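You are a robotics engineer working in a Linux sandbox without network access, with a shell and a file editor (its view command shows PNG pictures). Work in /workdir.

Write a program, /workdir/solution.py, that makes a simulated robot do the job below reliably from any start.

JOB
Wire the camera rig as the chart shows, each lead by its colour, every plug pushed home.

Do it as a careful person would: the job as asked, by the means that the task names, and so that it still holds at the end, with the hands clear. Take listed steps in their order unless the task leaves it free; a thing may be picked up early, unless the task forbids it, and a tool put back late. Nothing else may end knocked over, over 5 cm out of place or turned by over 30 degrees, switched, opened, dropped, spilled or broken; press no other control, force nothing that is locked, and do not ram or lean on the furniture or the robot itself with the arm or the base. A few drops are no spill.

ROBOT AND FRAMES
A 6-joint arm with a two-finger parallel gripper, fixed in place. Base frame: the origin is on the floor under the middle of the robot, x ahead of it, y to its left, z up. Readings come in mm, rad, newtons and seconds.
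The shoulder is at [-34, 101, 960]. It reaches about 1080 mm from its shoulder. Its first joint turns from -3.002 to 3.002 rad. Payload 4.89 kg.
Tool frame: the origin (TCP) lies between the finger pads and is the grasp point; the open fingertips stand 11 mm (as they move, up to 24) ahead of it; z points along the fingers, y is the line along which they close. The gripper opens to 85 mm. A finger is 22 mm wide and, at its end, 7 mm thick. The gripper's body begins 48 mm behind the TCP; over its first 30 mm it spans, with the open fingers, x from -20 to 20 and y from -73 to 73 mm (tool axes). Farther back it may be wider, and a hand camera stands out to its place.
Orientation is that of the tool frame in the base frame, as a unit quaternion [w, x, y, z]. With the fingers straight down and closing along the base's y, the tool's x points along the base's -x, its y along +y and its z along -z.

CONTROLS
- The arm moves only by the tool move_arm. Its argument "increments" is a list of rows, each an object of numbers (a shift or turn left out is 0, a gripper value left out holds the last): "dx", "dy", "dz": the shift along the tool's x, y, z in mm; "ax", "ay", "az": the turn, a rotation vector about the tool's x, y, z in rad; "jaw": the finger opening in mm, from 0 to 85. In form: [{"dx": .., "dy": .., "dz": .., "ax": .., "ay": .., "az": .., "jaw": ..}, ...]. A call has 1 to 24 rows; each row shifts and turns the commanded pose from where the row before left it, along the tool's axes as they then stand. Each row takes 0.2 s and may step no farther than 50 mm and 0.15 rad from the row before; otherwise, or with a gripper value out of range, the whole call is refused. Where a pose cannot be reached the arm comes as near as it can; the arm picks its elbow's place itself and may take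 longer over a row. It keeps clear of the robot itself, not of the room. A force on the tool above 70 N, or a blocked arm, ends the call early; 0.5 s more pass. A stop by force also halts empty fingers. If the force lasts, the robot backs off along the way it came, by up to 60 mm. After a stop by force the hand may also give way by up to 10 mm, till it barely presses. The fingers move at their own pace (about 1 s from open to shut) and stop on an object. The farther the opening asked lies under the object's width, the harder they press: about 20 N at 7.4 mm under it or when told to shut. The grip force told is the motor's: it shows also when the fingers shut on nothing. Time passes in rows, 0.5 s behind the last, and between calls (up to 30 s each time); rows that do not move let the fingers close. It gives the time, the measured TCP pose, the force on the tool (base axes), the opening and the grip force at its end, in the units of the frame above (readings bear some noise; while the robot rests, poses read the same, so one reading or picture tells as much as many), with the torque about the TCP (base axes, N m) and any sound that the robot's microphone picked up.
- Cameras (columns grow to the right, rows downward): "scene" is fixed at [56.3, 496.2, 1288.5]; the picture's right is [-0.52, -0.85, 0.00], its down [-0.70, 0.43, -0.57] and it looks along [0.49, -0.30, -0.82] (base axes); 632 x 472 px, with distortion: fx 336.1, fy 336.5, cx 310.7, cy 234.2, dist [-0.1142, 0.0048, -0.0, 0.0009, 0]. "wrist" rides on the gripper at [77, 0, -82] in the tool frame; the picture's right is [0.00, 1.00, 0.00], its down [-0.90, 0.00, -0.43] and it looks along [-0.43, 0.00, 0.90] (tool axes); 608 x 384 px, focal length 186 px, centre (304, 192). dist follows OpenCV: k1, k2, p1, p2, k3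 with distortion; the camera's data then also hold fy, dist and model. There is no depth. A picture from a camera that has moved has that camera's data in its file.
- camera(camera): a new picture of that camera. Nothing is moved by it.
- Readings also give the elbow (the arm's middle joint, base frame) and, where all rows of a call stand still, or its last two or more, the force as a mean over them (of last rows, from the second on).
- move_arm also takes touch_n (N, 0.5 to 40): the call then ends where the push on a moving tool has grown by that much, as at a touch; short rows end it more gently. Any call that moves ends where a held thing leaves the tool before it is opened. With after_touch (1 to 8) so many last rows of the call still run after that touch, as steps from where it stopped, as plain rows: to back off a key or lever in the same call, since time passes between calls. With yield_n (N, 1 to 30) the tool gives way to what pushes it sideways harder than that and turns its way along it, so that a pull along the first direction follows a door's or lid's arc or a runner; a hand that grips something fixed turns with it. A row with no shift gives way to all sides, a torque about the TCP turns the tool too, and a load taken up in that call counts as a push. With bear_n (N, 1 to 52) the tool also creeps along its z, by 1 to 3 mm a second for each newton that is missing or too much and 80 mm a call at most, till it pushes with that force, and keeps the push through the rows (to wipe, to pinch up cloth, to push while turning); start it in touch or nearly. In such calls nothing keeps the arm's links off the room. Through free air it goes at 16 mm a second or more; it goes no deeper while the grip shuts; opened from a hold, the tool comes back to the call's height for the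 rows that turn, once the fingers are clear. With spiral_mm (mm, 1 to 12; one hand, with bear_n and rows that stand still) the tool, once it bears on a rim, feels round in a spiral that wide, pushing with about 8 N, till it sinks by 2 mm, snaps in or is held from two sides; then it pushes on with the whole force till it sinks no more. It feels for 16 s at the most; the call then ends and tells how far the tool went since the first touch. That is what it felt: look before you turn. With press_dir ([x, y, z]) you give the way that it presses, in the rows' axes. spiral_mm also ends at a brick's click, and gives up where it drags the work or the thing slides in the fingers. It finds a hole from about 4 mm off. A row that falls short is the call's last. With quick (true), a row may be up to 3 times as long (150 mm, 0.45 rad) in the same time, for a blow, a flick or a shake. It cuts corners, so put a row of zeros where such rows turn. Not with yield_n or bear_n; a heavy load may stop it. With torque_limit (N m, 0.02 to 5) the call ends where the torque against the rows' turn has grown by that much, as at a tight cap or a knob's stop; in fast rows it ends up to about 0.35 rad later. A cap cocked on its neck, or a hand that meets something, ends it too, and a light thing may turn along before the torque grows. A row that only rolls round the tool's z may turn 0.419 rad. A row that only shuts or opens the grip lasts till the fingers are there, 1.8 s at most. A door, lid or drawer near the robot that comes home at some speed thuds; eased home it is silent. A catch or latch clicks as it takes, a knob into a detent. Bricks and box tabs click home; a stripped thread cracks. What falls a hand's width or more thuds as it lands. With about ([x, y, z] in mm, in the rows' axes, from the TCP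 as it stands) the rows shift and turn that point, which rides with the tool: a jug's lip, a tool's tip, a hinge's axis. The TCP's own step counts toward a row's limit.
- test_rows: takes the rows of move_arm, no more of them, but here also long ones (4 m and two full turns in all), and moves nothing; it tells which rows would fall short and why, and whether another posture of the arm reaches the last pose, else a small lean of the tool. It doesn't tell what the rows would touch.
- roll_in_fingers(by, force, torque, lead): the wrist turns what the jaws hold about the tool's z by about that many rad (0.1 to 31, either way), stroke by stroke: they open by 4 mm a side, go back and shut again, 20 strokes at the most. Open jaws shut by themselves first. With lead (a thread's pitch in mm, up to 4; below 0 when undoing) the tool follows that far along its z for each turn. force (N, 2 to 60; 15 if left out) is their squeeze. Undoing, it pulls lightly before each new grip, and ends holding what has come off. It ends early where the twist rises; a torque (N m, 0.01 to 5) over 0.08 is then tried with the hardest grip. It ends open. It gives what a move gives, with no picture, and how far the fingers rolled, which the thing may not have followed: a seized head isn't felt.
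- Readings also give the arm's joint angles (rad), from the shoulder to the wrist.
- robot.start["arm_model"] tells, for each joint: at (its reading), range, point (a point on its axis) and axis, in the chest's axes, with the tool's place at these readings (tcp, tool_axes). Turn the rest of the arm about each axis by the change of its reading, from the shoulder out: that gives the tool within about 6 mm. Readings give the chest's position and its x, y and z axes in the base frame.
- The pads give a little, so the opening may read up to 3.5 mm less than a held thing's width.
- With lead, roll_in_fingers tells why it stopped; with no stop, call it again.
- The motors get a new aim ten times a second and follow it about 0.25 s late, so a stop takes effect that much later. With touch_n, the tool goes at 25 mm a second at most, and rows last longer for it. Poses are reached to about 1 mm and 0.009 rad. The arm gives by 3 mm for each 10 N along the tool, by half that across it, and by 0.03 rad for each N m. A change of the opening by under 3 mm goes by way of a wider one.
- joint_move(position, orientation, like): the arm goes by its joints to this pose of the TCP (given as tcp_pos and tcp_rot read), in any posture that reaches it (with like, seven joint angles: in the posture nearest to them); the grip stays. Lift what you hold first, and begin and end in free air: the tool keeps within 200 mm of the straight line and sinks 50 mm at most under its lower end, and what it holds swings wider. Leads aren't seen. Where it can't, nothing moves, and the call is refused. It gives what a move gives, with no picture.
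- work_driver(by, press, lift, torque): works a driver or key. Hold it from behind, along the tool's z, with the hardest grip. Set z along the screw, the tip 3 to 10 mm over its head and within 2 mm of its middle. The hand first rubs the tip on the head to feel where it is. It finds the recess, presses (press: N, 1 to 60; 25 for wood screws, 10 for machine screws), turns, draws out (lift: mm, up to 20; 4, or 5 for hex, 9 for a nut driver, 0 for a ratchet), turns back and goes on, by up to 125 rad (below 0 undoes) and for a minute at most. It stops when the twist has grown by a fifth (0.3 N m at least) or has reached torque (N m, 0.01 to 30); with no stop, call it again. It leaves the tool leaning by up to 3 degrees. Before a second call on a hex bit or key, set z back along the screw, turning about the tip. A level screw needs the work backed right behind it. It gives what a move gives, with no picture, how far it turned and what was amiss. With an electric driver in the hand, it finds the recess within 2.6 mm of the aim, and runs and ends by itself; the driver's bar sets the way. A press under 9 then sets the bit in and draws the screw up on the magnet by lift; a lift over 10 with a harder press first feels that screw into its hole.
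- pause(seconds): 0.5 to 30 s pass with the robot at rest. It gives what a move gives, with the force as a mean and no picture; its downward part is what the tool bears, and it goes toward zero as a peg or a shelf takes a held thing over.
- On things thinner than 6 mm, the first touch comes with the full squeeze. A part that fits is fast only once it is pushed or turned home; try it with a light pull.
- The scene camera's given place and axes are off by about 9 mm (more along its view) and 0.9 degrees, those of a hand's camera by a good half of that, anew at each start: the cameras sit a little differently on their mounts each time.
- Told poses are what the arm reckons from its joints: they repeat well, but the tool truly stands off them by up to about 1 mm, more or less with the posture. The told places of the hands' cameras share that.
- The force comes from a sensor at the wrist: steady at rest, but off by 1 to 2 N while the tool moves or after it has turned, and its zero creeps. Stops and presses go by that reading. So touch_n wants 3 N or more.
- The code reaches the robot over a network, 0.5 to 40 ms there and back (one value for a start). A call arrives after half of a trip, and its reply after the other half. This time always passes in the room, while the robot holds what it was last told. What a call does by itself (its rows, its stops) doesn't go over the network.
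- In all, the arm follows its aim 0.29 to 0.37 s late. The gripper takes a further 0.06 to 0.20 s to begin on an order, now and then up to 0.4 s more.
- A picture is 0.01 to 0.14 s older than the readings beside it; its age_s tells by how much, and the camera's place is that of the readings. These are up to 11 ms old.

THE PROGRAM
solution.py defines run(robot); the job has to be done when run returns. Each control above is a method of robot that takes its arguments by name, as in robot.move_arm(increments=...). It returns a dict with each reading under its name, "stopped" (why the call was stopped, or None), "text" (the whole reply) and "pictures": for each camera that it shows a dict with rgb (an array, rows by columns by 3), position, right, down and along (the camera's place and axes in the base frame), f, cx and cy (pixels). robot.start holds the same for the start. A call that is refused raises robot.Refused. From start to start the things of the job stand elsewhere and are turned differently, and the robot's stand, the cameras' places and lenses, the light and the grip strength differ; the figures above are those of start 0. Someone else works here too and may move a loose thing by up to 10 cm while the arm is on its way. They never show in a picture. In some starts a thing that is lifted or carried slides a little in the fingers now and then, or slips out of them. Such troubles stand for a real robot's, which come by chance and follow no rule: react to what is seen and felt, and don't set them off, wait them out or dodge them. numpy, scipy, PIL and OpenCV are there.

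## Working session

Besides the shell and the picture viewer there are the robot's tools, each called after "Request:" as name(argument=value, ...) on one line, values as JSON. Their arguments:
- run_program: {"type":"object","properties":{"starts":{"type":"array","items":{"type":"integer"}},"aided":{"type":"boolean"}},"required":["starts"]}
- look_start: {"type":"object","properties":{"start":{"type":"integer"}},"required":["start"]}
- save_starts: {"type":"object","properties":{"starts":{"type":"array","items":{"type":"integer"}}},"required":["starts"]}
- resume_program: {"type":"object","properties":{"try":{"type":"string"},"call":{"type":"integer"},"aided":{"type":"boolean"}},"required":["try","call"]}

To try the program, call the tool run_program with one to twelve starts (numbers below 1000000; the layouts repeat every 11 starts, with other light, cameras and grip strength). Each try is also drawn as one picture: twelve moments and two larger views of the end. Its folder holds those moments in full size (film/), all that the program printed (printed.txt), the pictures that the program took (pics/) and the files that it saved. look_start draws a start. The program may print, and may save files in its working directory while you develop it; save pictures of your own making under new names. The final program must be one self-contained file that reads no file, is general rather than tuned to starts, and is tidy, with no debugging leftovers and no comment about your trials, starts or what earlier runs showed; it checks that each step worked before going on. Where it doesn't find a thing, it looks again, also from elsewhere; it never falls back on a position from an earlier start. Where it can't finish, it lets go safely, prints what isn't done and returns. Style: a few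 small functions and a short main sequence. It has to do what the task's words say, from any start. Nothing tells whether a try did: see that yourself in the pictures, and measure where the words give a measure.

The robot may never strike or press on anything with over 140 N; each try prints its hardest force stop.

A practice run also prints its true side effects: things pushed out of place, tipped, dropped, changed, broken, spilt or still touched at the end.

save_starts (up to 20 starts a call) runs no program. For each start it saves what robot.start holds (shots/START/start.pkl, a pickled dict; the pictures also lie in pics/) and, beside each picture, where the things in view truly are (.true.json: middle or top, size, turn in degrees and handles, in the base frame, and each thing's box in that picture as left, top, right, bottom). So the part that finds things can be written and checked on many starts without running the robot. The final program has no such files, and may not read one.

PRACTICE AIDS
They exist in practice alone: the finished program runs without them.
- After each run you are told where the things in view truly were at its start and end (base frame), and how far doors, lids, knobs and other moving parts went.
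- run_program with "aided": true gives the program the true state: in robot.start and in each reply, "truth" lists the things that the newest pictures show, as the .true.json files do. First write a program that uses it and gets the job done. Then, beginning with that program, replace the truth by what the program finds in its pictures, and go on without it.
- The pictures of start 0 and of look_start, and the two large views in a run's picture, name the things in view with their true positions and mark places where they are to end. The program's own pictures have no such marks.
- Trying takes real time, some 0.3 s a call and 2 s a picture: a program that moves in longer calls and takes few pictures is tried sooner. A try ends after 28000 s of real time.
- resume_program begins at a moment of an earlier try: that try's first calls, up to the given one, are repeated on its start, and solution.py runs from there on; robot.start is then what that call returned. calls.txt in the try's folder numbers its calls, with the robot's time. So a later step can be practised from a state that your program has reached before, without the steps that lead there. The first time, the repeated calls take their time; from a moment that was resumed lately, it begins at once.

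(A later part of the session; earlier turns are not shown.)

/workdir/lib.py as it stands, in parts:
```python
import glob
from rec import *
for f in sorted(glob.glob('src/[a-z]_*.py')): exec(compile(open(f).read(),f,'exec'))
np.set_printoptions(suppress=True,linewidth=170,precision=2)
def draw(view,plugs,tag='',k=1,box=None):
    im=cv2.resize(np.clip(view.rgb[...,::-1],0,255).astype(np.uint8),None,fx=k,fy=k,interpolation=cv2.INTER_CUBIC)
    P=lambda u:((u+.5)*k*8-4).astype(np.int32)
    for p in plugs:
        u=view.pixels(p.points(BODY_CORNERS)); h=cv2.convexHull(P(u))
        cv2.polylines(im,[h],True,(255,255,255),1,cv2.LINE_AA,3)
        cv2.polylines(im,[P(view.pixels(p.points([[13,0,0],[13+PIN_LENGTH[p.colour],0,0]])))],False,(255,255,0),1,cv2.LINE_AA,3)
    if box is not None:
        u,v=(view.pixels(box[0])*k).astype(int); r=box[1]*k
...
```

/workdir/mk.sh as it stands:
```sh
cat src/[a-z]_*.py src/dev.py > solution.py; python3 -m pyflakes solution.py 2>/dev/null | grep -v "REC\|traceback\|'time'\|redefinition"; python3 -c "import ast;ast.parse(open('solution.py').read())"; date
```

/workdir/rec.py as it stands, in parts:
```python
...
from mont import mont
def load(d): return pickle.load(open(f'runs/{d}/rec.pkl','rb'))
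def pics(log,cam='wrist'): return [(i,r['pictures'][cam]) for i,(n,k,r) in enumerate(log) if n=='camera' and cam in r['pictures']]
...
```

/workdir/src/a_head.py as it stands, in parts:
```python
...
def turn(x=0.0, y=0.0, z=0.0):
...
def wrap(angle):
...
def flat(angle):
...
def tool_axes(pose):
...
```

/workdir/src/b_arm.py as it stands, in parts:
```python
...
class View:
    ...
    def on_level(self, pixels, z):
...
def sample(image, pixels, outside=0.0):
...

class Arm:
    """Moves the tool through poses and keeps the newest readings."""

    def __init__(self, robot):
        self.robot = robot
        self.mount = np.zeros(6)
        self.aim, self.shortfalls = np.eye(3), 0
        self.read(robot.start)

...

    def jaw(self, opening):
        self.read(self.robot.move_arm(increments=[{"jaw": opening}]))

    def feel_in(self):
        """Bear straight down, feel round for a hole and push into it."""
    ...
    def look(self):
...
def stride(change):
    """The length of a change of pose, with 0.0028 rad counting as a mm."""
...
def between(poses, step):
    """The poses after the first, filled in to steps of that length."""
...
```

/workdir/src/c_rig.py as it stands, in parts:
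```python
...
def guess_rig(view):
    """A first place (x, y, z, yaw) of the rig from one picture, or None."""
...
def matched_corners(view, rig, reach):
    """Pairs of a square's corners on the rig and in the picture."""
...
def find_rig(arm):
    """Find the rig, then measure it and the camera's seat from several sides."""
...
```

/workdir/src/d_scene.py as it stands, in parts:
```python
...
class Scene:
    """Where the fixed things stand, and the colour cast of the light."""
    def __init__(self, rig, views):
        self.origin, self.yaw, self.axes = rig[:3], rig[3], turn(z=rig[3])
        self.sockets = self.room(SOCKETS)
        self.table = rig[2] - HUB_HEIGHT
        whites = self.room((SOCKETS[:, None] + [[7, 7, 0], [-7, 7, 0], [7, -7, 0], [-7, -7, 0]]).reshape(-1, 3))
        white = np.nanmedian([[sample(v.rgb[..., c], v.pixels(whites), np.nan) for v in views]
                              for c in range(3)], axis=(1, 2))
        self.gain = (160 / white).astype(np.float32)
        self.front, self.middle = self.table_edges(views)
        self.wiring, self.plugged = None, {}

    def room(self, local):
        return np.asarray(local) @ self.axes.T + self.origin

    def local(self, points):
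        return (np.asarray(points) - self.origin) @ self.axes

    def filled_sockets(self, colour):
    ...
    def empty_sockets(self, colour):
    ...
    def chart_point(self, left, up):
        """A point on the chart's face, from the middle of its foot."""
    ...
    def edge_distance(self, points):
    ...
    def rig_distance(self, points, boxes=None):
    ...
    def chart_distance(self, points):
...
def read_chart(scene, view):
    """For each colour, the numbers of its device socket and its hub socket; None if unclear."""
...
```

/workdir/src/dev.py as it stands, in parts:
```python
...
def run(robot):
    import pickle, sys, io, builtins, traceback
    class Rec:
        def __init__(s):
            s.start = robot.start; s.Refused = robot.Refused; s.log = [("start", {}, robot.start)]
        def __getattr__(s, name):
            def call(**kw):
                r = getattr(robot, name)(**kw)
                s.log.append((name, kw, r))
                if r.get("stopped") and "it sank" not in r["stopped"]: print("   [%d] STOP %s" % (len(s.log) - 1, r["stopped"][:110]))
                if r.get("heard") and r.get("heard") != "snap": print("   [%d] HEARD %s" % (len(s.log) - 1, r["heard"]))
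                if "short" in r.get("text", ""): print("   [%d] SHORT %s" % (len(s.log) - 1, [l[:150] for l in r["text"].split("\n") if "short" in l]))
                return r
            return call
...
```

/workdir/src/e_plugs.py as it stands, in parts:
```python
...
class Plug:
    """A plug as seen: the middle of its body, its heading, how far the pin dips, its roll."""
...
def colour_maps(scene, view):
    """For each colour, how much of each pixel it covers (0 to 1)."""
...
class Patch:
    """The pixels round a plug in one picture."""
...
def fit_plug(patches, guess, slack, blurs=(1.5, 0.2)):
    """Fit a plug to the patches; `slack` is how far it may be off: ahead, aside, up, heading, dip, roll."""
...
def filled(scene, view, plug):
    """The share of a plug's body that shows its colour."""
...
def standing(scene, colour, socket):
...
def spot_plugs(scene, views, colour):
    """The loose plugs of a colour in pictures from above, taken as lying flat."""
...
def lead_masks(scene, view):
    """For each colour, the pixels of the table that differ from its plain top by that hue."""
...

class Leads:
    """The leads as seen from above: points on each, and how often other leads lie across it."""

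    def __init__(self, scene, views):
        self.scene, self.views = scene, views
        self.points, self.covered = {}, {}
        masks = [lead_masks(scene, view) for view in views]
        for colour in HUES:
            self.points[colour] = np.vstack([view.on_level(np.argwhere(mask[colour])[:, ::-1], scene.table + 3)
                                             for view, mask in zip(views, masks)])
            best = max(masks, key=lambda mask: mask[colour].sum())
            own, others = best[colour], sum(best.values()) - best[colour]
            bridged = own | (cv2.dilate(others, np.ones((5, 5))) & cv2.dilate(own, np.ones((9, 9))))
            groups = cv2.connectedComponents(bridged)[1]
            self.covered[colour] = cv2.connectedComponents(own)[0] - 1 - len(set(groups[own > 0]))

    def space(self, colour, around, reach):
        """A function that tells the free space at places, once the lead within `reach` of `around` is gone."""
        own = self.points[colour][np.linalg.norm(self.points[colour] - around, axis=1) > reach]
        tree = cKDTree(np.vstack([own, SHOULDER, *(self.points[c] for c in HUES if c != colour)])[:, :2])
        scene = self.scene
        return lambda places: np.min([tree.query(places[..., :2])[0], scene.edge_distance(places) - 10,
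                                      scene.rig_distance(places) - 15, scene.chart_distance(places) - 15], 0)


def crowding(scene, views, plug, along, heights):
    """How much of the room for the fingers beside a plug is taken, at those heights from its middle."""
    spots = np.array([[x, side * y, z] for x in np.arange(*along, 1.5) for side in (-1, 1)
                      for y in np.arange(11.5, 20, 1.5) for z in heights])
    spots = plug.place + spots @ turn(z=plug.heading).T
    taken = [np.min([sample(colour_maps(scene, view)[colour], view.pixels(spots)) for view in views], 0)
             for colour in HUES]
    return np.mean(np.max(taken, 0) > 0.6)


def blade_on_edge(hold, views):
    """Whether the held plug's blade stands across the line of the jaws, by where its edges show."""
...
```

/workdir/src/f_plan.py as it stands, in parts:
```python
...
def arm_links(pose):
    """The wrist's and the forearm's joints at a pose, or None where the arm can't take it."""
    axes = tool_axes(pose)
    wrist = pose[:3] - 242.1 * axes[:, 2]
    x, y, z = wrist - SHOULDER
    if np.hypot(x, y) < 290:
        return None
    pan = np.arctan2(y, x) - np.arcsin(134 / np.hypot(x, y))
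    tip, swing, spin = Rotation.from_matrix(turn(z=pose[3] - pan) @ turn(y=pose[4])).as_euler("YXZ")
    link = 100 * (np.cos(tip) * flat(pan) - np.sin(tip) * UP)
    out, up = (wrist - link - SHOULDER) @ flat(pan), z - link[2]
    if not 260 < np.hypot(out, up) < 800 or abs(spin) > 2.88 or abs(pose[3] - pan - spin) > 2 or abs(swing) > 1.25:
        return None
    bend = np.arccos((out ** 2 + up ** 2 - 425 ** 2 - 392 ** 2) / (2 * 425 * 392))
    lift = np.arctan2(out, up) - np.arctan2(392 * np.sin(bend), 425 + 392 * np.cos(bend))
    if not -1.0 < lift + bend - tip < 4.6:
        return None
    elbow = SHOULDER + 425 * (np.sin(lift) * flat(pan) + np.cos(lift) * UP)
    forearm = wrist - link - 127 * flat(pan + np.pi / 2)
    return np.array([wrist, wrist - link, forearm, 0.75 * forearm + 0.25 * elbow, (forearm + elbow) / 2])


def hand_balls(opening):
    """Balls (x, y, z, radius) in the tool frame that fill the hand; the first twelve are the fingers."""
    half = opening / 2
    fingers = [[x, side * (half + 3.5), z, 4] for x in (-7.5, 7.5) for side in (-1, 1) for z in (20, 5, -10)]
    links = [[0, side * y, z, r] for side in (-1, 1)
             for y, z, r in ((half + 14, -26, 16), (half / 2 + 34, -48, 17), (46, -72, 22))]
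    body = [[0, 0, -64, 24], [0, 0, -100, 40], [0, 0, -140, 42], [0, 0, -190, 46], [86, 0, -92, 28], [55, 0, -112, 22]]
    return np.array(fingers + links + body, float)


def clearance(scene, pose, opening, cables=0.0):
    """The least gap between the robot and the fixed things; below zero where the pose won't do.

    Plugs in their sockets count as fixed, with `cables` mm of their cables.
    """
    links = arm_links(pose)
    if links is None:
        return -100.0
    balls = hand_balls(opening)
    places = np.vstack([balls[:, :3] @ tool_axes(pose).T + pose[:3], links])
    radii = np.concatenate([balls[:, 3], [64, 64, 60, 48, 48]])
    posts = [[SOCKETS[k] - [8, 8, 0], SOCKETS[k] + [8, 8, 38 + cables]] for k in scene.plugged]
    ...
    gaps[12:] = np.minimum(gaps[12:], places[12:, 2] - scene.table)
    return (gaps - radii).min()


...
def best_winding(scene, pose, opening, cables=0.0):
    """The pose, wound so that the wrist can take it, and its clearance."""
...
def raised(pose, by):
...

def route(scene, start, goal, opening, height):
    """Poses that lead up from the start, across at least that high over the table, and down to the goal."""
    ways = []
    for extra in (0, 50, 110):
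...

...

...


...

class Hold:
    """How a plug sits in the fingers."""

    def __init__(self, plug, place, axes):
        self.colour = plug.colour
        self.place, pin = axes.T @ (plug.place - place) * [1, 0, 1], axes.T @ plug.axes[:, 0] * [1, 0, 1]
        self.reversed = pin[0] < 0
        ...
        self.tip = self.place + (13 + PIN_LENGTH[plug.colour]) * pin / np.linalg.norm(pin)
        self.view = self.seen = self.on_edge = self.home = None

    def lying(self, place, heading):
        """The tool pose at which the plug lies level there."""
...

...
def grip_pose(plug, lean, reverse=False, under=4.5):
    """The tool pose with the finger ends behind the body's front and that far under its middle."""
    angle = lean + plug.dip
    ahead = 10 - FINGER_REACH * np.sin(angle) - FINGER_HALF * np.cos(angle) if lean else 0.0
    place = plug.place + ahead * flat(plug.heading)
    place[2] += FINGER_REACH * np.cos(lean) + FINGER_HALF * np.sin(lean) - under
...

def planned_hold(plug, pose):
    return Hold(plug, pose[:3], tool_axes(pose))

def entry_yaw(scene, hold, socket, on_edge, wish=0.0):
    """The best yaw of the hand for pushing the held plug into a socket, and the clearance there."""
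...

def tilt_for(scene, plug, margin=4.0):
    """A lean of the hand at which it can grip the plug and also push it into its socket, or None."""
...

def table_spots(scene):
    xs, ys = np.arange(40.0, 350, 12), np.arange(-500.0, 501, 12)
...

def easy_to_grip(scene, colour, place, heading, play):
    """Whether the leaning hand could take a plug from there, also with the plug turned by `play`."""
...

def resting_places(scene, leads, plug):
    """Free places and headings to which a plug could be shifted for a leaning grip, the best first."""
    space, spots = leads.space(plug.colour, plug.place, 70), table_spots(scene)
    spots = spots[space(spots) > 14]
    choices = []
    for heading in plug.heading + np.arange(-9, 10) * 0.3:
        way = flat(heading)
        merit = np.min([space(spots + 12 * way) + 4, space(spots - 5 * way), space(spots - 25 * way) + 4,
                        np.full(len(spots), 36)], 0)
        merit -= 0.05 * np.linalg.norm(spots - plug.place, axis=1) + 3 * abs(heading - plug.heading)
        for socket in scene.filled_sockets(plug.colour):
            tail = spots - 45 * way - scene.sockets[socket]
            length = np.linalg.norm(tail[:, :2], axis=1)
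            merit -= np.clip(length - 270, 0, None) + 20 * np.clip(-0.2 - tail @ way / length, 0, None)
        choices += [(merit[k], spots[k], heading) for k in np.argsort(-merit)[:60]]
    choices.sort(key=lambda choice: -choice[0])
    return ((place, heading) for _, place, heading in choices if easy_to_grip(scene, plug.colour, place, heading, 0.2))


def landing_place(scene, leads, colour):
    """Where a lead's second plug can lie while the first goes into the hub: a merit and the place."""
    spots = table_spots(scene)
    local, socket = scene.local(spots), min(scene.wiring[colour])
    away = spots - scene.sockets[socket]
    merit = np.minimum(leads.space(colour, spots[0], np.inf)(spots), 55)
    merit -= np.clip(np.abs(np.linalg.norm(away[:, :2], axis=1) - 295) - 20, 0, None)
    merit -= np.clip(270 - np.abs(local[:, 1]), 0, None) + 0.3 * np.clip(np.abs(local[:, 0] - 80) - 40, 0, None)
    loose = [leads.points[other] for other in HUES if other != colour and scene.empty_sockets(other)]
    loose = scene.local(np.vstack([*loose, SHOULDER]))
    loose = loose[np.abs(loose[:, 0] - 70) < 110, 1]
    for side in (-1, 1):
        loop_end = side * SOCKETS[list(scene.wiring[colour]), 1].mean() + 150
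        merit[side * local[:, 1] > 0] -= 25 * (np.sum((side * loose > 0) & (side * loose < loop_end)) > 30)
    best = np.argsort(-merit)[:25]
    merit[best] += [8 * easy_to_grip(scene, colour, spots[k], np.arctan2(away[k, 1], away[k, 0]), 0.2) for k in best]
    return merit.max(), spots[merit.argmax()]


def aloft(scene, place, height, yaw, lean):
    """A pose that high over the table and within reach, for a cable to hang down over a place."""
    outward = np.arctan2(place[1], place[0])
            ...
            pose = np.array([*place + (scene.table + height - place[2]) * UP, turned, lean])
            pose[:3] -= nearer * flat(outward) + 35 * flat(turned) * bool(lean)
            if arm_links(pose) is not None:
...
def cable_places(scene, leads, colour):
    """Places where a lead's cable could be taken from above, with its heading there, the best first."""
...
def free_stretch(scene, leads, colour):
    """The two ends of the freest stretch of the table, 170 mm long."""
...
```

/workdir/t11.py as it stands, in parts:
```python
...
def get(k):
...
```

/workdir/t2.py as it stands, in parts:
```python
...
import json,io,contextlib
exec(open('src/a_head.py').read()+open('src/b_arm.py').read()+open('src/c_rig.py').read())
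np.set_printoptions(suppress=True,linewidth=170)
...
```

```bash
cd /workdir; cp -r src src_009; python3 - <<'E'
import re
def sub(f,a,b,n=1):
    t=open(f).read(); assert t.count(a)>=1,(f,a); open(f,'w').write(t.replace(a,b) if n==0 else t.replace(a,b,n))
def cut(f,a,z,b):
    t=open(f).read(); i=t.index(a); j=t.index(z,i) if z else len(t); open(f,'w').write(t[:i]+b+t[j:])

# ---- arm
cut('src/b_arm.py','class Arm:','    def jaw(','''class Mishap(Exception):
    """The arm was stopped, or what it held has left the fingers."""


class Arm:
    """Moves the tool through poses and keeps the newest readings."""

    def __init__(self, robot):
        self.robot = robot
        self.mount, self.aim = np.zeros(6), np.eye(3)
        self.read(robot.start)

    def read(self, reply):
        w, x, y, z = reply["tcp_rot"]
        self.reply, self.width, self.stop = reply, reply["width"], reply.get("stopped") or ""
        self.place = np.array(reply["tcp_pos"], float)
        self.axes = Rotation.from_quat([x, y, z, w]).as_matrix()
        self.short = "out of reach" in reply.get("text", "")
        if self.short or "measured" in self.stop or np.abs(self.axes - self.aim).max() > 0.04:
            self.aim = self.axes
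        side = self.aim[:, 1]
        yaw = np.arctan2(-side[0], side[1])
        lean = np.arctan2(-self.aim[:, 2] @ flat(yaw), -self.aim[2, 2])
        about = reply["joint angles"][0] - reply["joint angles"][6]
        self.pose = np.array([*self.place, about + wrap(yaw - about), lean])

    def rows(self, poses):
        rows, place = [], self.place
        for pose in poses:
            goal = tool_axes(pose)
            change = [*(self.aim.T @ (pose[:3] - place)), *Rotation.from_matrix(self.aim.T @ goal).as_rotvec()]
            rows.append(dict(zip(("dx", "dy", "dz", "ax", "ay", "az"), map(float, change))))
            place, self.aim = pose[:3], goal
        return rows

    def move(self, *poses, step=46.0, jaw=None, rest=0, **options):
        """Go through the poses, as near as the arm reaches, and rest for so many rows; False at a touch."""
        poses, shortfalls = [*poses, *poses[-1:] * rest], 0
        while poses and shortfalls < 8:
            poses = between([self.pose, *poses], step)
            rows = self.rows(poses[:24])
            if jaw is not None:
                rows[0]["jaw"] = jaw
            self.read(self.robot.move_arm(increments=rows, **options))
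            if "as much as was asked" in self.stop:
                return False
            if self.stop:
                raise Mishap(self.stop)
            shortfalls += self.short
            done = np.argmin([stride(pose - self.pose) for pose in poses[:24]]) + 2 if self.short else 24
            poses = poses[done:]
        return True

''')

# ---- scene
sub('src/d_scene.py','''        self.origin, self.yaw, self.axes = rig[:3], rig[3], turn(z=rig[3])
        self.sockets = self.room(SOCKETS)
''','''        self.place_rig(rig)
''')
sub('src/d_scene.py','''        self.wiring, self.plugged = None, {}
''','''        self.wiring, self.plugged = None, {}
        self.landings = {colour: [] for colour in HUES}

    def place_rig(self, rig):
        self.origin, self.yaw, self.axes = rig[:3], rig[3], turn(z=rig[3])
        self.sockets = self.room(SOCKETS)
''')

# ---- leads
cut('src/e_plugs.py','class Leads:','def crowding(','''def cuts(view, masks):
    """For each colour, how many times the other leads cut across it in a picture."""
    def tone(mask, blur):
        weight = cv2.GaussianBlur(mask.astype(np.float32), (0, 0), blur)[..., None]
        return cv2.GaussianBlur(rgb * mask[..., None], (0, 0), blur) / (weight + 1e-6)

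    rgb = cv2.GaussianBlur(view.rgb, (0, 0), 0.5)
    rgb -= 0.5 * rgb.mean(2, keepdims=True)
    near = [cv2.dilate(mask, np.ones((7, 7))) > 0 for mask in masks.values()]
    gaps = [np.where(zone, np.linalg.norm(rgb - tone(mask, 5), axis=2), 1e3) for zone, mask in zip(near, masks.values())]
    nearest = np.argmin([1.25 * np.linalg.norm(rgb - tone(sum(near) == 0, 8), axis=2), *gaps], 0)
    counts = {}
    for k, colour in enumerate(masks, 1):
        _, pieces, stats, _ = cv2.connectedComponentsWithStats(np.uint8(nearest == k))
        own = (pieces > 0) & (stats[pieces, cv2.CC_STAT_AREA] > 12)
        bridges = cv2.dilate(np.uint8(nearest > 0), np.ones((3, 3))) & cv2.dilate(np.uint8(own), np.ones((13, 13)))
        counts[colour] = len(set(pieces[own])) - len(set(cv2.connectedComponents(bridges)[1][own]))
    return counts


class Leads:
    """The leads as seen from above: points on each, its loose plugs, and how often other leads lie across it."""

    def __init__(self, scene, views):
        self.scene, self.views = scene, views
        self.points, self.plugs, self.covered = {}, {}, {}
        masks = [lead_masks(scene, view) for view in views]
        counts = [cuts(view, mask) for view, mask in zip(views, masks)]
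        for colour in HUES:
            self.points[colour] = np.vstack([view.on_level(np.argwhere(mask[colour])[:, ::-1], scene.table + 3)
                                             for view, mask in zip(views, masks)])
            self.plugs[colour] = spot_plugs(scene, views, colour) if scene.empty_sockets(colour) else []
            fullest = np.argsort([mask[colour].sum() for mask in masks])[-2:]
            self.covered[colour] = min(counts[k][colour] for k in fullest)

    def space(self, colour, around=None, reach=np.inf):
        """A function that tells the free space at places, once the lead within `reach` of `around` is gone."""
        def staying(points, other):
            points = np.reshape(points, (-1, 3))
            gone = np.linalg.norm(points - (0 if around is None else around), axis=1) < reach * (other == colour)
            return points[~gone, :2]

        outline = [[x, y, 0] for x in (-12, 0, 12) for y in (-7, 7)] + [[25, 0, 0]]
        cables = cKDTree(np.vstack([SHOULDER[:2], *(staying(self.points[c], c) for c in HUES)]))
        plugs = cKDTree(np.vstack([SHOULDER[:2], *(staying([p.points(outline) for p in self.plugs[c]], c) for c in HUES)]))
        scene = self.scene
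        return lambda places: np.min([cables.query(places[..., :2])[0], 0.7 * plugs.query(places[..., :2])[0] - 5,
                                      scene.edge_distance(places) - 10, scene.rig_distance(places) - 15,
                                      scene.chart_distance(places) - 15], 0)


''')
sub('src/e_plugs.py','''            gone = np.linalg.norm(points - (0 if around is None else around), axis=1) < reach * (other == colour)
            return points[~gone, :2]''','''            return points[(other != colour) | (np.linalg.norm(points - around, axis=1) > reach), :2]''')
sub('src/e_plugs.py','around=None, reach=np.inf','around=0.0, reach=np.inf')

# ---- planning
f='src/f_plan.py'
sub(f,'abs(spin) > 2.88','abs(spin) > 2.96')
sub(f,'''    body = [[0, 0, -64, 24], [0, 0, -100, 40], [0, 0, -140, 42], [0, 0, -190, 46], [86, 0, -92, 28], [55, 0, -112, 22]]
    return np.array(fingers + links + body, float)''','''    body = [[0, 0, -64, 24], [0, 0, -100, 40], [0, 0, -140, 42], [0, 0, -190, 46], [0, 0, -242, 64]]
    fittings = [[86, 0, -92, 28], [55, 0, -112, 22], [-41, 0, -93, 18]]
    return np.array(fingers + links + body + fittings, float)''')
sub(f,"return np.array([wrist, wrist - link,","return np.array([wrist - link,")
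cut(f,'    links = arm_links(pose)\n    if links is None:\n        return -100.0','    posts =','''    links, balls = arm_links(pose), hand_balls(opening)
    places, radii = balls[:, :3] @ tool_axes(pose).T + pose[:3], balls[:, 3]
    if links is not None:
        places, radii = np.vstack([places, links]), np.concatenate([radii, [64, 60, 48, 48]])
''')
sub(f,'    return (gaps - radii).min()\n','    return min((gaps - radii).min(), -1 if links is None else np.inf)\n')
cut(f,'def route(','class Hold','''def least_gap(scene, way, opening):
    return min(clearance(scene, pose, opening, 35) for pose in between(way, 35))


def route(scene, start, goal, opening, height):
    """Poses that lead up from the start, across at least that high over the table, and down to the goal."""
    ways = []
    for extra in (0, 50, 110):
        z = max(start[2], goal[2], scene.table + height) + extra
        first, last = raised(start, z - start[2]), raised(goal, z - goal[2])
        upright = [np.array([*first[:4], 0]), np.array([*last[:4], 0])]
        nearer = [p - [70, 0, 0, 0, 0] for p in upright]
        front = [np.array([min(p[0], scene.origin[0] + 40), *p[1:]]) for p in upright]
        home = np.array([scene.origin[0], (first[1] + last[1]) / 2, z, (first[3] + last[3]) / 2, 0])
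        ways += [[first, *via, last] for via in ([], upright[:1], upright[1:], upright, nearer, [home], front)]
    enough = min(10, *(clearance(scene, pose, opening, 35) for pose in ways[0])) - 0.5
    gaps = []
    for way in ways:
        gaps.append(least_gap(scene, way, opening))
        if gaps[-1] > max(enough, 0):
            break
    return [*ways[np.argmax(gaps)], goal]


def travel(arm, scene, goal, opening, height):
    """Take the empty hand to a pose, over the rig's cables where it has to cross them."""
    goal = best_winding(scene, np.array(goal, float), opening)[0]
    if scene.rig_distance(np.linspace(arm.place, goal[:3], 20) * [1, 1, 0] + scene.table * UP).min() < 40:
        height = max(height, 185)
    arm.move(*route(scene, arm.pose, goal, opening, height), jaw=opening, rest=1)


def carry(arm, scene, lift, *poses, **options):
    """Lift what is held, and go through the poses: straight, or else round what is in the way."""
    way = [raised(arm.pose, lift)]
    for pose in poses:
        way += [pose] if least_gap(scene, [way[-1], pose], AJAR) > 0 else route(scene, way[-1], pose, AJAR, 0)
    arm.move(*way, **options)


''')
sub(f,'''    ahead = 10 - FINGER_REACH * np.sin(angle) - FINGER_HALF * np.cos(angle) if lean else 0.0
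''','''    ahead = 9 - FINGER_REACH * np.sin(angle) - FINGER_HALF * np.cos(angle) if lean else -1.0
''')
cut(f,'def planned_hold','def entry_yaw','')
cut(f,'def tilt_for','def table_spots','''def tilt_for(scene, plug):
    """A lean of the hand at which it can grip the plug and also push it into its next socket, or None."""
    socket = min(scene.empty_sockets(plug.colour))
    for lean in (1.05, 0.92, 0.8):
        pose, gap = best_winding(scene, grip_pose(plug, lean), AJAR, 25)
        if gap > 6 and clearance(scene, raised(pose, 70), AJAR) > 0:
            hold = Hold(plug, pose[:3], tool_axes(pose))
            if all(entry_yaw(scene, hold, socket, on_edge)[1] > 1 for on_edge in {True, plug.colour not in BLADED}):
                return lean
    return None


''')
cut(f,'def easy_to_grip','def aloft','''def resting_places(scene, leads, plug):
    """The plug as it could be laid on free parts of the table, the best first; headings count on from its own."""
    space, spots = leads.space(plug.colour, plug.place, 70), table_spots(scene)
    spots = spots[space(spots) > 10]
    choices = []
    for change in np.arange(-9, 10) * 0.3:
        way = flat(plug.heading + change)
        merit = np.min([space(spots + 12 * way) + 4, space(spots - 5 * way), space(spots - 25 * way) + 4,
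                        np.full(len(spots), 30)], 0)
        merit -= 0.05 * np.linalg.norm(spots - plug.place, axis=1) + 4 * abs(change)
        for socket in scene.filled_sockets(plug.colour):
            tail = spots - 45 * way - scene.sockets[socket]
            length = np.linalg.norm(tail[:, :2], axis=1)
            merit -= np.clip(length - 255, 0, None) + 20 * np.clip(-0.2 - tail @ way / length, 0, None)
        choices += [(merit[k], spots[k], change) for k in np.argsort(-merit)[:150]]
    choices.sort(key=lambda choice: -choice[0])
    return (Plug(plug.colour, [*place, plug.heading + change, 0, 0]) for _, place, change in choices)


def plan_shift(scene, leads, plug):
    """How to take a plug from above and where to lay it: reversed or not, the plug laid, the yaw and the lean."""
    for reverse in (False, True):
        pose, gap = best_winding(scene, grip_pose(plug, 0, reverse), AJAR, 20)
        for laid in resting_places(scene, leads, plug) if gap > 1 else ():
            change = laid.state[3] - plug.heading
            above = np.array([*laid.place + 20 * UP, pose[3] + change, 0])
            if (abs(change) > 0.8 or not reverse) and clearance(scene, above, AJAR, 35) > 8:
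                lean = tilt_for(scene, laid)
                leaning = (np.array([*grip_pose(laid, tilt)[:3], above[3], tilt]) for tilt in np.linspace(0, lean or 0, 5))
                if lean and (reverse or all(clearance(scene, tilted, AJAR, 25) > 6 for tilted in leaning)):
                    return reverse, laid, above[3], lean
    return None


def landing_place(scene, leads, colour):
    """Where a lead's second plug can lie while the first goes into the hub: a merit and the place."""
    def over(value, limit):
        return np.clip(value - limit, 0, None)

    spots = table_spots(scene)
    local, away = scene.local(spots), spots - scene.sockets[min(scene.wiring[colour])]
    merit = np.minimum(leads.space(colour)(spots), 50)
    merit -= over(np.abs(np.linalg.norm(away[:, :2], axis=1) - 290), 25) + over(255, np.abs(local[:, 1]))
    merit -= over(120, scene.chart_distance(spots + 70 * UP)) + over(np.hypot(spots[:, 0], spots[:, 1]), 900)
    merit -= 0.1 * np.abs(local[:, 0] - 60) + 2 * over(45, scene.edge_distance(spots))
    for earlier in scene.landings[colour]:
        merit -= 0.4 * over(100, np.linalg.norm(spots - earlier, axis=1))
    loose = [leads.points[other] for other in HUES if other != colour and scene.empty_sockets(other)]
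    loose = scene.local(np.vstack([*loose, SHOULDER]))
    loose = loose[np.abs(loose[:, 0] - 70) < 110, 1]
    for side in (-1, 1):
        loop_end = side * SOCKETS[list(scene.wiring[colour]), 1].mean() + 150
        merit[side * local[:, 1] > 0] -= 20 * (np.sum((side * loose > 0) & (side * loose < loop_end)) > 30)
    return merit.max(), spots[merit.argmax()]


''')
sub(f,'35 * flat(turned) * bool(lean)','52 * flat(turned) * bool(lean)')
sub(f,'leads.space(colour, spots[0], np.inf)','leads.space(colour)')
E
cat > src/g_do.py <<'E'


# ---------------------------------------------------------------- looking

def side_views(arm, rig):
    """Pictures of both halves of the table and of the rig between them."""
    side, views = 1 if arm.place[1] > rig[1] else -1, []
    for y, lean in ((300, 0.15), (300, -0.35), (0, 0.0), (-300, -0.35), (-300, 0.15)):
        arm.move([rig[0] + 75, rig[1] + side * y, rig[2] + 186, 0, lean], jaw=WIDE, rest=1)
        views.append(arm.look())
    return views


def set_up(arm):
    """The scene with the wiring that the chart shows, or None."""
    rig, views = find_rig(arm)
    if rig is None:
        return None
    scene = Scene(rig, views + side_views(arm, rig))
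    for back, up, lean in ((270, 290, -0.85), (240, 340, -0.7), (300, 250, -1.0), (220, 400, -0.5)):
        travel(arm, scene, [*scene.chart_point(0, 0) + [-back, 0, up], 0, lean], WIDE, 200)
        scene.wiring = read_chart(scene, arm.look())
        if scene.wiring:
            return scene
    return None


def survey(arm, scene):
    """Look over the table; follow the rig if it has moved, and forget any plug that has left its socket."""
    side = 300 if arm.place[1] > scene.origin[1] else -300
    travel(arm, scene, [*scene.origin + [75, side, 186], 0, 0.15], AJAR, 150)
    views = side_views(arm, scene.origin)
    rig = guess_rig(views[2]) if len(scene.plugged) < 5 else None
    if rig is not None and np.linalg.norm(rig[:2] - scene.origin[:2]) + 150 * abs(rig[3] - scene.yaw) > 15:
        print("   rig moved", rig)  # DEV
        rig = find_rig(arm)[0]
        if rig is not None:
            scene.place_rig(rig)
    for socket, hold in list(scene.plugged.items()):
        if max(filled(scene, view, standing(scene, hold.colour, socket)) for view in views) < 0.5:
            print("   not standing", hold.colour, socket)  # DEV
            del scene.plugged[socket]
    return Leads(scene, views)


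def close_views(arm, scene, place, heading):
    """Pictures from close by on both sides of something that lies along a heading."""
    outward, views = np.arctan2(place[1], place[0]), []
    stances = [(up, yaw, 0) for up in (55, 95) for yaw in (heading + np.pi, heading, outward)]
    stances += [(up, outward + off, lean) for up in (95, 150, 230) for lean in (0, -0.45) for off in (0, 0.7, -0.7)]
    for aside in (60, -60):
        poses = []
        for up, yaw, lean in stances:
            pose = np.array([*place + aside * flat(heading + np.pi / 2), yaw, lean])
            pose[:3] -= tool_axes(pose) @ [50, 0, up]
            poses.append(best_winding(scene, pose, AJAR, 40))
        pose, gap = max(poses, key=lambda pair: min(pair[1], 12))
        if gap < 2:
            raise Mishap("no room to look")
        travel(arm, scene, pose, AJAR, 62)
        views.append(arm.look())
    return views


def inspect(arm, scene, plug):
    """A close look at a plug: the plug (None if it isn't there) and the pictures."""
    views = close_views(arm, scene, plug.place, plug.heading)
    patches = [Patch(scene, view, plug.colour, plug.place, 36) for view in views]
    guesses = [Plug(plug.colour, plug.state + [0, 0, 0, about, 0, 0]) for about in (0, np.pi)]
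    plug = min((fit_plug(patches, guess, [8, 8, 8, 0.5, 0.3, 0.3]) for guess in guesses), key=lambda p: p.misfit)
    print("   seen", plug, '%.2f' % min(filled(scene, view, plug) for view in views))  # DEV
    if min(filled(scene, view, plug) for view in views) < 0.6:
        return None, views
    if abs(plug.dip) < 0.07 and abs(plug.roll) < 0.15 and abs(plug.place[2] - scene.table - 7) < 1.8:
        level = Plug(plug.colour, [*plug.place[:2], scene.table + 7, plug.heading, 0, 0])
        plug = fit_plug(patches, level, [3, 3, 0, 0.2, 0, 0])
    return plug, views


# ---------------------------------------------------------------- taking plugs

def let_go(arm, opening=AJAR):
    arm.jaw(opening)
    back = arm.pose.copy()
    back[:3] += 25 * (UP - arm.axes[:, 2])
    arm.move(back, raised(back, 30), step=20)


def wound(arm, pose):
    """The pose, with the wrist wound as it is now."""
    return np.array([*pose[:3], arm.pose[3] + wrap(pose[3] - arm.pose[3]), pose[4]])


def look_again(arm, scene, plug, slack):
    """The plug as the hand's camera shows it now, or None if it has gone; and the picture."""
    view = arm.look()
    again = fit_plug([Patch(scene, view, plug.colour, plug.place)], plug, slack)
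    print("   again", (again.place - plug.place) @ plug.axes, "%.2f" % filled(scene, view, again))  # DEV
    return again if filled(scene, view, again) > 0.6 and np.linalg.norm(again.place - plug.place) < 9 else None, view


def close_on(arm, scene, plug, pose, under):
    """Lower the fingers round a plug and shut them; how it sits in them, or None."""
    if not arm.move(pose, step=5, touch_n=7):
        arm.move(raised(arm.pose, 0.7))
    if arm.place[2] < pose[2] + under - 1.2:
        arm.jaw(0.0)
        if 12.5 < arm.width < (16 if pose[4] else 21):
            seen, view = look_again(arm, scene, plug, [3, 3, 0, 0.3, 0, 0])
            if seen:
                return Hold(seen, arm.place, arm.axes, view)
    print("   no grip", (arm.pose - pose).round(2), arm.width)  # DEV
    let_go(arm, AJAR + 4)
    return None


def pick(arm, scene, plug, lean, reverse, under):
    """Grip a plug where it lies; how it sits in the fingers, or None."""
    travel(arm, scene, raised(grip_pose(plug, lean, reverse, under), 30), AJAR, 80)
    plug = look_again(arm, scene, plug, [6, 6, 0, 0.4, 0, 0])[0]
    if plug is None:
        return None
    pose = wound(arm, grip_pose(plug, lean, reverse, under))
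    arm.move(raised(pose, 16), step=15)
    return close_on(arm, scene, plug, pose, under)


def put_down(arm, scene, hold, pose):
    """Bring the held plug down on the table at a pose, pin first so that its cable trails behind."""
    behind = raised(pose, 30)
    behind[:3] += 30 * flat(pose[3]) * (-1 if hold.reversed else 1)
    arm.move(*route(scene, arm.pose, behind, AJAR, 60), raised(pose, 10), step=25)
    arm.move(raised(pose, -1), step=4, touch_n=5)


def tilt_hand(arm, scene, hold, heading, lean):
    """Lean the hand over a plug just put down, the loosened fingers keeping it in line, and grip it again."""
    plug = Plug(hold.colour, [*(arm.place + arm.axes @ hold.place)[:2], scene.table + 7, heading, 0, 0])
    arm.jaw(arm.width + 3.5)
    tilts = np.linspace(max(arm.pose[4], 0.05), lean, 8)
    if arm.move(*(wound(arm, grip_pose(plug, tilt, under=3)) for tilt in tilts), step=25, touch_n=12):
        plug = look_again(arm, scene, plug, [8, 1, 0, 0.1, 0, 0])[0]
        if plug:
            plug = Plug(hold.colour, [*plug.place, heading, 0, 0])
            return close_on(arm, scene, plug, wound(arm, grip_pose(plug, lean)), 4.5)
    let_go(arm, AJAR + 9)
    return None


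def grasp(arm, scene, leads, plug):
    """Get a plug into the leaning hand, straight away or by way of a free place; how it sits there, or None."""
    def depth(along, tolerated):
        high, low = (crowding(scene, views, plug, along, heights) for heights in ((1, 5), (-5,)))
        print("   crowd %.2f %.2f" % (high, low))  # DEV
        return high < tolerated and np.clip(plug.place[2] - scene.table - (4.8 if low > 0.02 else 2.5), 2.2, 6)

    plug, views = inspect(arm, scene, plug)
    if plug is None:
        return None
    lean = abs(plug.dip) < 0.15 and abs(plug.roll) < 0.25 and tilt_for(scene, plug)
    under = lean and depth((-22, 11), 0.02)
    print("   lean", under and lean)  # DEV
    hold = under and pick(arm, scene, plug, lean, False, under)
    if hold:
        return hold
    under = depth((-12, 11), 0.15)
    plan = under and plan_shift(scene, leads, plug)
    print("   shift", plan and (plan[0], plan[1].place[:2].round().tolist(), round(np.degrees(plan[1].heading)), plan[3]))  # DEV
    hold = plan and pick(arm, scene, plug, 0, plan[0], under)
    if not hold:
        return None
    reverse, laid, yaw, lean = plan
    pose = hold.lying(laid.place, laid.heading)
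    put_down(arm, scene, hold, np.array([*pose[:3], yaw, pose[4]]))
    return let_go(arm, AJAR + 9) if reverse else tilt_hand(arm, scene, hold, laid.heading, lean)


def give_back(arm, scene, leads, hold):
    """Lay a plug that won't go in on the table again."""
    side = 1 if scene.local(arm.place)[1] > 0 else -1
    near = Plug(hold.colour, [*scene.room([60, side * 300, 7 - HUB_HEIGHT]), side * np.pi / 2, 0, 0])
    poses = (best_winding(scene, hold.lying(laid.place, laid.heading), AJAR, 25) for laid in resting_places(scene, leads, near))
    arm.move(raised(arm.pose, max(0, scene.table + 200 - arm.place[2])))
    put_down(arm, scene, hold, next((pose for pose, gap in poses if gap > 6), hold.lying(near.place, near.heading)))
    let_go(arm, AJAR + 9)


# ---------------------------------------------------------------- plugging in

def hanging_way(scene, leads, colour, start, goal, lean):
    """Poses that lift a whole lead off the table and carry it, clear of the rig, to over a place."""
    middle = np.median(np.vstack([leads.points[colour], start]), 0)
    here, there = scene.local(np.array([middle, goal]))[:, 1]
    stops = [((start + middle) / 2, 300), (middle, 470 if abs(here) > 230 else 590)]
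    stops += [(scene.room([0, y, 0]), 590) for y in np.sign(there) * np.array([-220, 0, 220]) if (y - here) * there > 0]
    return [aloft(scene, place, height, np.arctan2(place[1], place[0]) / 2, lean) for place, height in stops]


def lay_out(arm, scene, leads, hold, spot, yaw):
    """Lift the whole lead and lay its other plug at a spot, on the way to the hub; a picture from aloft."""
    away = (spot - scene.sockets[min(scene.wiring[hold.colour])]) * [1, 1, 0]
    away /= np.linalg.norm(away)
    lean = max(hold.lean - np.pi / 2, -0.55)
    over = aloft(scene, spot + 15 * away, 470, yaw, lean)
    carry(arm, scene, 70, *hanging_way(scene, leads, hold.colour, arm.place, spot, lean), over, step=28, rest=8)
    view = arm.look()
    arm.move(raised(over, -50), aloft(scene, spot - 60 * away, 345, yaw, lean), step=16)
    return view


def bring_over(arm, scene, hold, socket, yaw):
    """Lift a lead's second plug so that the slack hangs between the hub and the devices; a picture from aloft."""
    side, lean = np.sign(scene.local(arm.place)[1]), max(hold.lean - np.pi / 2, -0.55)
    way = [aloft(scene, scene.room([80, y, 0]), 250, yaw, lean) for y in (side * 200, SOCKETS[socket, 1] + side * 30)]
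    carry(arm, scene, 80, *way, step=25, rest=1)
    return arm.look()


def socket_shift(scene, view, socket):
    """How far a socket's square shows from where it was taken to be; nothing if it is hidden."""
    local, pixels = matched_corners(view, [*scene.origin, scene.yaw], 9)
    own = np.linalg.norm(local - SOCKETS[socket], axis=1) < 20
    print("   square", own.any())  # DEV
    return (view.on_level(pixels[own], scene.sockets[socket][2]) - scene.room(local[own])).mean(0) if own.any() else 0


def plug_in(arm, scene, hold, socket, yaw):
    """Push the held plug into a socket till it snaps home; False, with the plug still held, if it won't."""
    arm.move(*(hold.upright(scene.sockets[socket] + up * UP, yaw) for up in (65, 32)), step=20, rest=1)
    pose = hold.upright(scene.sockets[socket] + socket_shift(scene, arm.look(), socket), yaw)
    arm.move(raised(pose, 14), step=15)
    arm.move(raised(pose, 2), step=4, touch_n=6)
    for regrips in range(3):
        arm.feel_in()
        sank = -arm.reply.get("the tool went since the first touch", [0, 0, 0])[2]
        print("   in %d yaw %.2f" % (socket, yaw - scene.yaw), arm.reply.get("heard"), "depth %.1f sank %.1f" % (pose[2] - arm.place[2], sank), (arm.place - pose[:3])[:2], arm.width)  # DEV
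        if "snap" in str(arm.reply.get("heard")):
            return True
        if regrips == 2 or min(sank, pose[2] - arm.place[2]) < 4 - 2 * regrips:
            break
        arm.jaw(arm.width + 3.5)
        arm.move(raised(arm.pose, 4), step=4)
        arm.jaw(0.0)
        hold.tip += 4 * -arm.axes[2]
    arm.move(raised(pose, 12), raised(pose, 65), step=12)
    return False


def deliver(arm, scene, leads, hold):
    """Take the held plug to its socket, the hub's first; True if it is home."""
    socket = min(scene.empty_sockets(hold.colour))
    if scene.filled_sockets(hold.colour):
        wish = np.sign(scene.local(arm.place)[1]) * (1.9 if socket > 5 else 0.3)
        view = bring_over(arm, scene, hold, socket, np.clip(wish, -1.5, 1.5))
    else:
        spot = landing_place(scene, leads, hold.colour)[1]
        scene.landings[hold.colour].append(spot)
        print("   land", spot.round(), scene.local(spot).round())  # DEV
        wish = np.sign(scene.local(spot)[1]) * 0.5
        view = lay_out(arm, scene, leads, hold, spot, wish)
    if hold.on_edge is None:
        hold.on_edge = hold.colour in BLADED and blade_on_edge(hold, [hold.view, view])
    for on_edge in (hold.on_edge, not hold.on_edge, hold.on_edge):
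        yaw, gap = entry_yaw(scene, hold, socket, on_edge, wish)
        if arm.width > 10 and gap > -4 and plug_in(arm, scene, hold, socket, yaw):
            scene.plugged[socket], hold.home, hold.on_edge = hold, arm.pose, on_edge
            let_go(arm)
            return True
    if arm.width > 10:
        give_back(arm, scene, leads, hold)
    return False


# ---------------------------------------------------------------- leads that offer no plug to grip

def unplug(arm, scene, socket):
    """Pull a plug out of its socket again; how it sits in the fingers, or None."""
    hold = scene.plugged[socket]
    back = raised(hold.home, 25)
    back[:3] -= 25 * tool_axes(back)[:, 2]
    travel(arm, scene, raised(back, 30), AJAR + 6, 185)
    if arm.move(back, raised(hold.home, 1), step=6, touch_n=8):
        arm.jaw(0.0)
        if 12.5 < arm.width < 16:
            arm.move(raised(hold.home, 25), step=5)
            return scene.plugged.pop(socket)
    let_go(arm)
    return None


def take_cable(arm, scene, colour, place, heading):
    """Grip a cable from above near a place; True if it is in the fingers."""
    views = close_views(arm, scene, place, heading)
    spots = place + np.array([[0, y, z] for y in np.arange(-25, 25.1) for z in np.arange(-3, 70.0)]) @ turn(z=heading).T
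    cover = np.mean([np.min([sample(colour_maps(scene, view)[colour], view.pixels(spots + x * flat(heading)))
                             for view in views], 0) for x in (-4, 0, 4)], 0)
    if cover.max() < 0.6:
        return False
    best = spots[np.argmax(np.minimum(cover, 0.9) - 0.002 * np.linalg.norm(spots - place, axis=1))]
    core = np.average(spots, axis=0, weights=cover ** 2 * (np.linalg.norm(spots - best, axis=1) < 6))
    poses = [best_winding(scene, np.array([*core + 24 * UP, heading + about, 0]), AJAR) for about in (0, np.pi)]
    pose, gap = max(poses, key=lambda pair: pair[1])
    print("   cable", place, core, gap)  # DEV
    if gap <= -1:
        return False
    travel(arm, scene, raised(pose, 25), AJAR - 3, 80)
    if not arm.move(raised(pose, -8), step=5, touch_n=5):
        arm.move(raised(arm.pose, 0.7))
    arm.jaw(0.0)
    print("   cable width", arm.width, arm.place - pose[:3])  # DEV
    if not 1.5 < arm.width < 16:
        let_go(arm)
        return False
    return True


def spread_out(arm, scene, leads, colour, setbacks):
    """Take a lead by its cable and lay it out on a free stretch of the table."""
    for place, heading in cable_places(scene, leads, colour):
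        poses = [np.array([*place + 26 * UP, heading + about, 0]) for about in (0, np.pi)]
        if not setbacks.at(colour, place) and max(best_winding(scene, pose, AJAR)[1] for pose in poses) > 1:
            setbacks.add(colour, place)
            if take_cable(arm, scene, colour, place, heading):
                first, last = free_stretch(scene, leads, colour)
                way = hanging_way(scene, leads, colour, place, first, -0.4)
                way += [aloft(scene, first, height, 0, -0.4) for height in (430, 230)]
                carry(arm, scene, 70, *way, aloft(scene, last, 45, 0, 0), step=22)
                let_go(arm, AJAR + 9)
            return


def start_over(arm, scene, leads, colour, setbacks):
    """Lift a lead as a whole, by its plug in the rig or by its cable, to lay it elsewhere; True if it went in."""
    print("   start over", colour)  # DEV
    for socket in scene.filled_sockets(colour):
        hold = unplug(arm, scene, socket)
        if hold:
            return deliver(arm, scene, leads, hold)
    spread_out(arm, scene, leads, colour, setbacks)
    return False


# ---------------------------------------------------------------- the job

class Setbacks:
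    """Where things haven't worked since a plug last went in, and how often each lead has been started over."""

    def __init__(self):
        self.places, self.restarts = [], dict.fromkeys(HUES, 0)

    def add(self, colour, place):
        self.places.append((colour, place))

    def at(self, colour, place):
        return sum(c == colour and np.linalg.norm(p - place) < 12 for c, p in self.places)


def choose(scene, leads, setbacks):
    """The colour to go on with and its best plug, or None for a plug if the lead has to be started over."""
    def lead_merit(colour):
        if scene.filled_sockets(colour):
            return 70
        near_rig = np.abs(scene.local(np.vstack([leads.points[colour], SHOULDER]))[:, 1]).mean()
        return (min(landing_place(scene, leads, colour)[0], 40) / 2 - 12 * min(leads.covered[colour], 3) ** 1.6
                - 0.05 * near_rig + 8 * (colour in BLADED))

    def plug_merit(plug):
        space = leads.space(plug.colour, plug.place, 30)
        free = space(plug.points([[x, y, 0] for x in (-12, 0, 8) for y in (-9, 9)])).min()
        return 2 * np.clip(free, -3, 10) + 5 * bool(tilt_for(scene, plug)) - 45 * setbacks.at(plug.colour, plug.place)

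    choices = []
    for colour in filter(scene.empty_sockets, HUES):
        merit = lead_merit(colour)
        choices += [(merit + plug_merit(plug), colour, plug) for plug in leads.plugs[colour]]
        choices.append((merit - 24 - 15 * setbacks.restarts[colour], colour, None))
    print("  ", " ".join("%s%.0f" % (c[0], m) for m, c, p in choices if p))  # DEV
    return max(choices, key=lambda choice: choice[0])[1:]


def next_step(arm, scene, leads, setbacks):
    """Put one more plug in, or else change something so that it may work the next time."""
    colour, plug = choose(scene, leads, setbacks)
    if plug is None:
        setbacks.restarts[colour] += 1
        done = start_over(arm, scene, leads, colour, setbacks)
    else:
        setbacks.add(colour, plug.place)
        hold = grasp(arm, scene, leads, plug)
        done = hold and deliver(arm, scene, leads, hold)
    if done:
        setbacks.places.clear()


def run(robot):
    np.set_printoptions(suppress=True, precision=1, linewidth=200)  # DEV
    arm, setbacks = Arm(robot), Setbacks()
    scene = set_up(arm)
    if scene is None:
        print("Not done: the rig or its chart wasn't found.")
        return
    leads = survey(arm, scene)
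    for _ in range(30):
        print("[%d] %.0fs" % (len(REC.log), arm.reply["clock"]), sorted(scene.plugged))  # DEV
        if len(scene.plugged) == len(SOCKETS):
            break
        try:
            next_step(arm, scene, leads, setbacks)
        except Mishap as mishap:
            print("   mishap", str(mishap)[:60])  # DEV
            arm.jaw(AJAR + 9)
        leads = survey(arm, scene)
    missing = [colour for colour in HUES if scene.empty_sockets(colour)]
    print("Not done: " + ", ".join(missing) if missing else "All six leads are connected.")
E
python3 - <<'E'
def sub(f,a,b):
    t=open(f).read(); assert a in t,(f,a); open(f,'w').write(t.replace(a,b,1))
sub('/workdir/src/f_plan.py','''    def __init__(self, plug, place, axes):
        self.colour = plug.colour
''','''    def __init__(self, plug, place, axes, view=None):
        self.colour, self.seen, self.view = plug.colour, plug, view
''')
sub('/workdir/src/f_plan.py','self.view = self.seen = self.on_edge','self.on_edge')
sub('/workdir/src/dev.py','s.log.append((name, kw, r))','s.log.append((name, kw, slim(r)))')
sub('/workdir/src/dev.py','''    class Rec:''','''    def slim(r): return dict(r, pictures={c: {k: v for k, v in p.items() if k != "rgb"} for c, p in r.get("pictures", {}).items()})
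    class Rec:''')
sub('/workdir/src/dev.py','("start", {}, robot.start)','("start", {}, slim(robot.start))')
sub('/workdir/rec.py',"def load(d): return pickle.load(open(f'runs/{d}/rec.pkl','rb'))",'''import glob
class Lazy(dict):
    def __missing__(s,k):
        if k!='rgb': raise KeyError(k)
        return cv2.imread(s['file'])[...,::-1]
def load(d):
    log=pickle.load(open(f'runs/{d}/rec.pkl','rb'))
    for cam in ('wrist','scene'):
        P=[r['pictures'] for n,k,r in log if n=='camera' and cam in r['pictures']]
        F=sorted(glob.glob(f'runs/{d}/pics/*_{cam}.png'),key=lambda f:int(f.split('/')[-1].split('_')[0]))
        for p,f in zip(P[::-1],F[::-1]): p[cam]=Lazy(p[cam],file=f)
    return log''')
E
sh mk.sh; python3 -c "
import json;print(json.load(open('shots/0/pics/'+[f for f in __import__('os').listdir('shots/0/pics') if 'true' in f][0]))[:3])"
```

```text
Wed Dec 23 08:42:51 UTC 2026Traceback (most recent call last):
  File "<string>", line 2, in <module>
    import json;print(json.load(open('shots/0/pics/'+[f for f in __import__('os').listdir('shots/0/pics') if 'true' in f][0]))[:3])
                      ~~~~~~~~~~~~~~~~~~~~~~~~~~~~~~~~~~~~~~~~~~~~~~~~~~~~~~~~~~~~~~~~~~~~~~~~~~~~~~~~~~~~~~~~~~~~~~~~~~~~~~~~^^^^
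KeyError: slice(None, 3, None)
```

```bash
cd /workdir; head -c 700 shots/0/pics/000_wrist.true.json; python3 - <<'E'
from t11 import *
import time
for k in range(11):
    scene,V=get(k); t=time.time(); L=Leads(scene,V); c,p=choose(scene,L,Setbacks()); t1=time.time()
    r=p and plan_shift(scene,L,p)
    print(k,{c:n for c,n in L.covered.items() if n},p,r and (r[0],r[1].state.round(1)[[0,1,3]],r[3]),'%.1f %.1f'%(t1-t,time.time()-t1))
E
```

```text
{"time_s": 0.0, "things": [{"name": "blue lead", "centre": [677.0, -17.0, 743.0], "corners": [[578.0, -35.0, 747.0], [593.0, -72.0, 747.0], [760.0, -2.0, 742.0], [747.0, 27.0, 742.0]], "top_z": 747.0, "box": [59, 218, 129, 273]}, {"name": "blue plug", "centre": [573.0, -80.0, 747.0], "size": [14.0, 14.0, 46.0], "yaw": 41.0, "tilt": 90, "foot_top_z": [740.0, 754.0], "box": [39, 207, 61, 225]}, {"name": "blue plug", "centre": [558.0, -43.0, 747.0], "size": [14.0, 14.0, 46.0], "yaw": -49.0, "tilt": 90, "foot_top_z": [740.0, 754.0], "box": [51, 202, 74, 219]}, {"name": "green lead", "centre": [797.0, 540.0, 744.0], "corners": [[696.0, 550.0, 747.0], [702.0, 502.0, 747.0], [882.0, 538.0, 742.0],    r22 r17 o22 o22 y19 y19 g11 g-2 b19 b19 p18 p13
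0 {'green': 1, 'blue': 1} red [ 645.9   15.8  746.8 -161.7    0.     0. ] m0.161 (False, array([545.1,  13.3,  -2.8]), 0.8) 3.5 0.2
   r17 r18 o24 o24 y18 y18 g28 g13 b29 b29 p22 p17
1 {} blue [ 507.3 -178.7  747.1 -164.5    0.     0. ] m0.307 (False, array([ 510.2, -214.2,   -2.9]), 1.05) 3.3 0.2
   r25 r17 o-1 o15 y21 y21 g36 g31 b22 b24 p-44 p-44
2 {'purple': 4} green [ 620.6  324.5  746.5 -177.7    0.     0. ] m0.868 (False, array([618.1, 313.1,  -3.1]), 0.92) 4.1 0.2
   r29 r34 o26 o26 y16 y16 g2 g2 g-19 b17 b17 p20 p20
3 {'green': 2, 'blue': 1} red [ 624.1 -164.1  747.1 -154.8    0.     0. ] m0.344 (False, array([ 621.7, -155.6,   -2.7]), 0.8) 3.7 0.2
   r18 r4 o7 o-5 y21 y21 g25 b-54 b-51 p7 p7
4 {'orange': 1, 'blue': 4, 'purple': 1} green [750.3 436.1 747.1  60.7   0.    0. ] m0.639 (False, array([715.9, 469.7,   0.8]), 0.8) 3.4 0.4
   r22 r22 o9 o9 y16 y16 g7 g19 b28 b28 p32 p32
5 {'green': 1} purple [520.7 451.1 746.8 165.9   0.    0. ] m0.192 (False, array([518.5, 447.9,   2.9]), 1.05) 4.3 0.2
   r31 r24 o5 o5 y13 y13 g37 g37 b2 b-3 p16 p5
6 {'orange': 1, 'blue': 1} green [ 474.1  390.4  746.6 -162.2    0.     0. ] m0.238 (False, array([472.5, 375. ,  -2.8]), 1.05) 4.0 0.2
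   r12 r-8 o8 o8 y19 y19 g12 g14 b-5 b-5 p6 p6
7 {'orange': 1, 'green': 1, 'blue': 2} yellow [ 638.  -183.4  746.6  177.4    0.     0. ] m0.905 (False, array([ 643.2, -191.6,    3.1]), 1.05) 3.3 0.1
   r10 r23 o23 o23 y-22 y-22 g-54 g-57 b20 b20 p-21 p-21
8 {'yellow': 2, 'green': 3, 'purple': 2} orange [622.5 369.7 746.7 177.7   0.    0. ] m0.148 (False, array([622.7, 374.5,   3.1]), 0.92) 3.2 0.2
   r12 r27 o24 o24 y16 y16 g15 g37 b30 b30 p3 p3
9 {} green [ 648.5  317.9  746.8 -176.3    0.     0. ] m0.528 (False, array([642.8, 303.1,  -3.1]), 0.8) 3.3 0.2
   r29 r29 o21 o21 y12 y12 g29 g10 b6 b6 p16 p16
10 {} red [ 649.7 -162.8  747.   175.2    0.     0. ] m0.360 (False, array([ 657.3, -167.2,    3.1]), 1.05) 3.8 0.1
```

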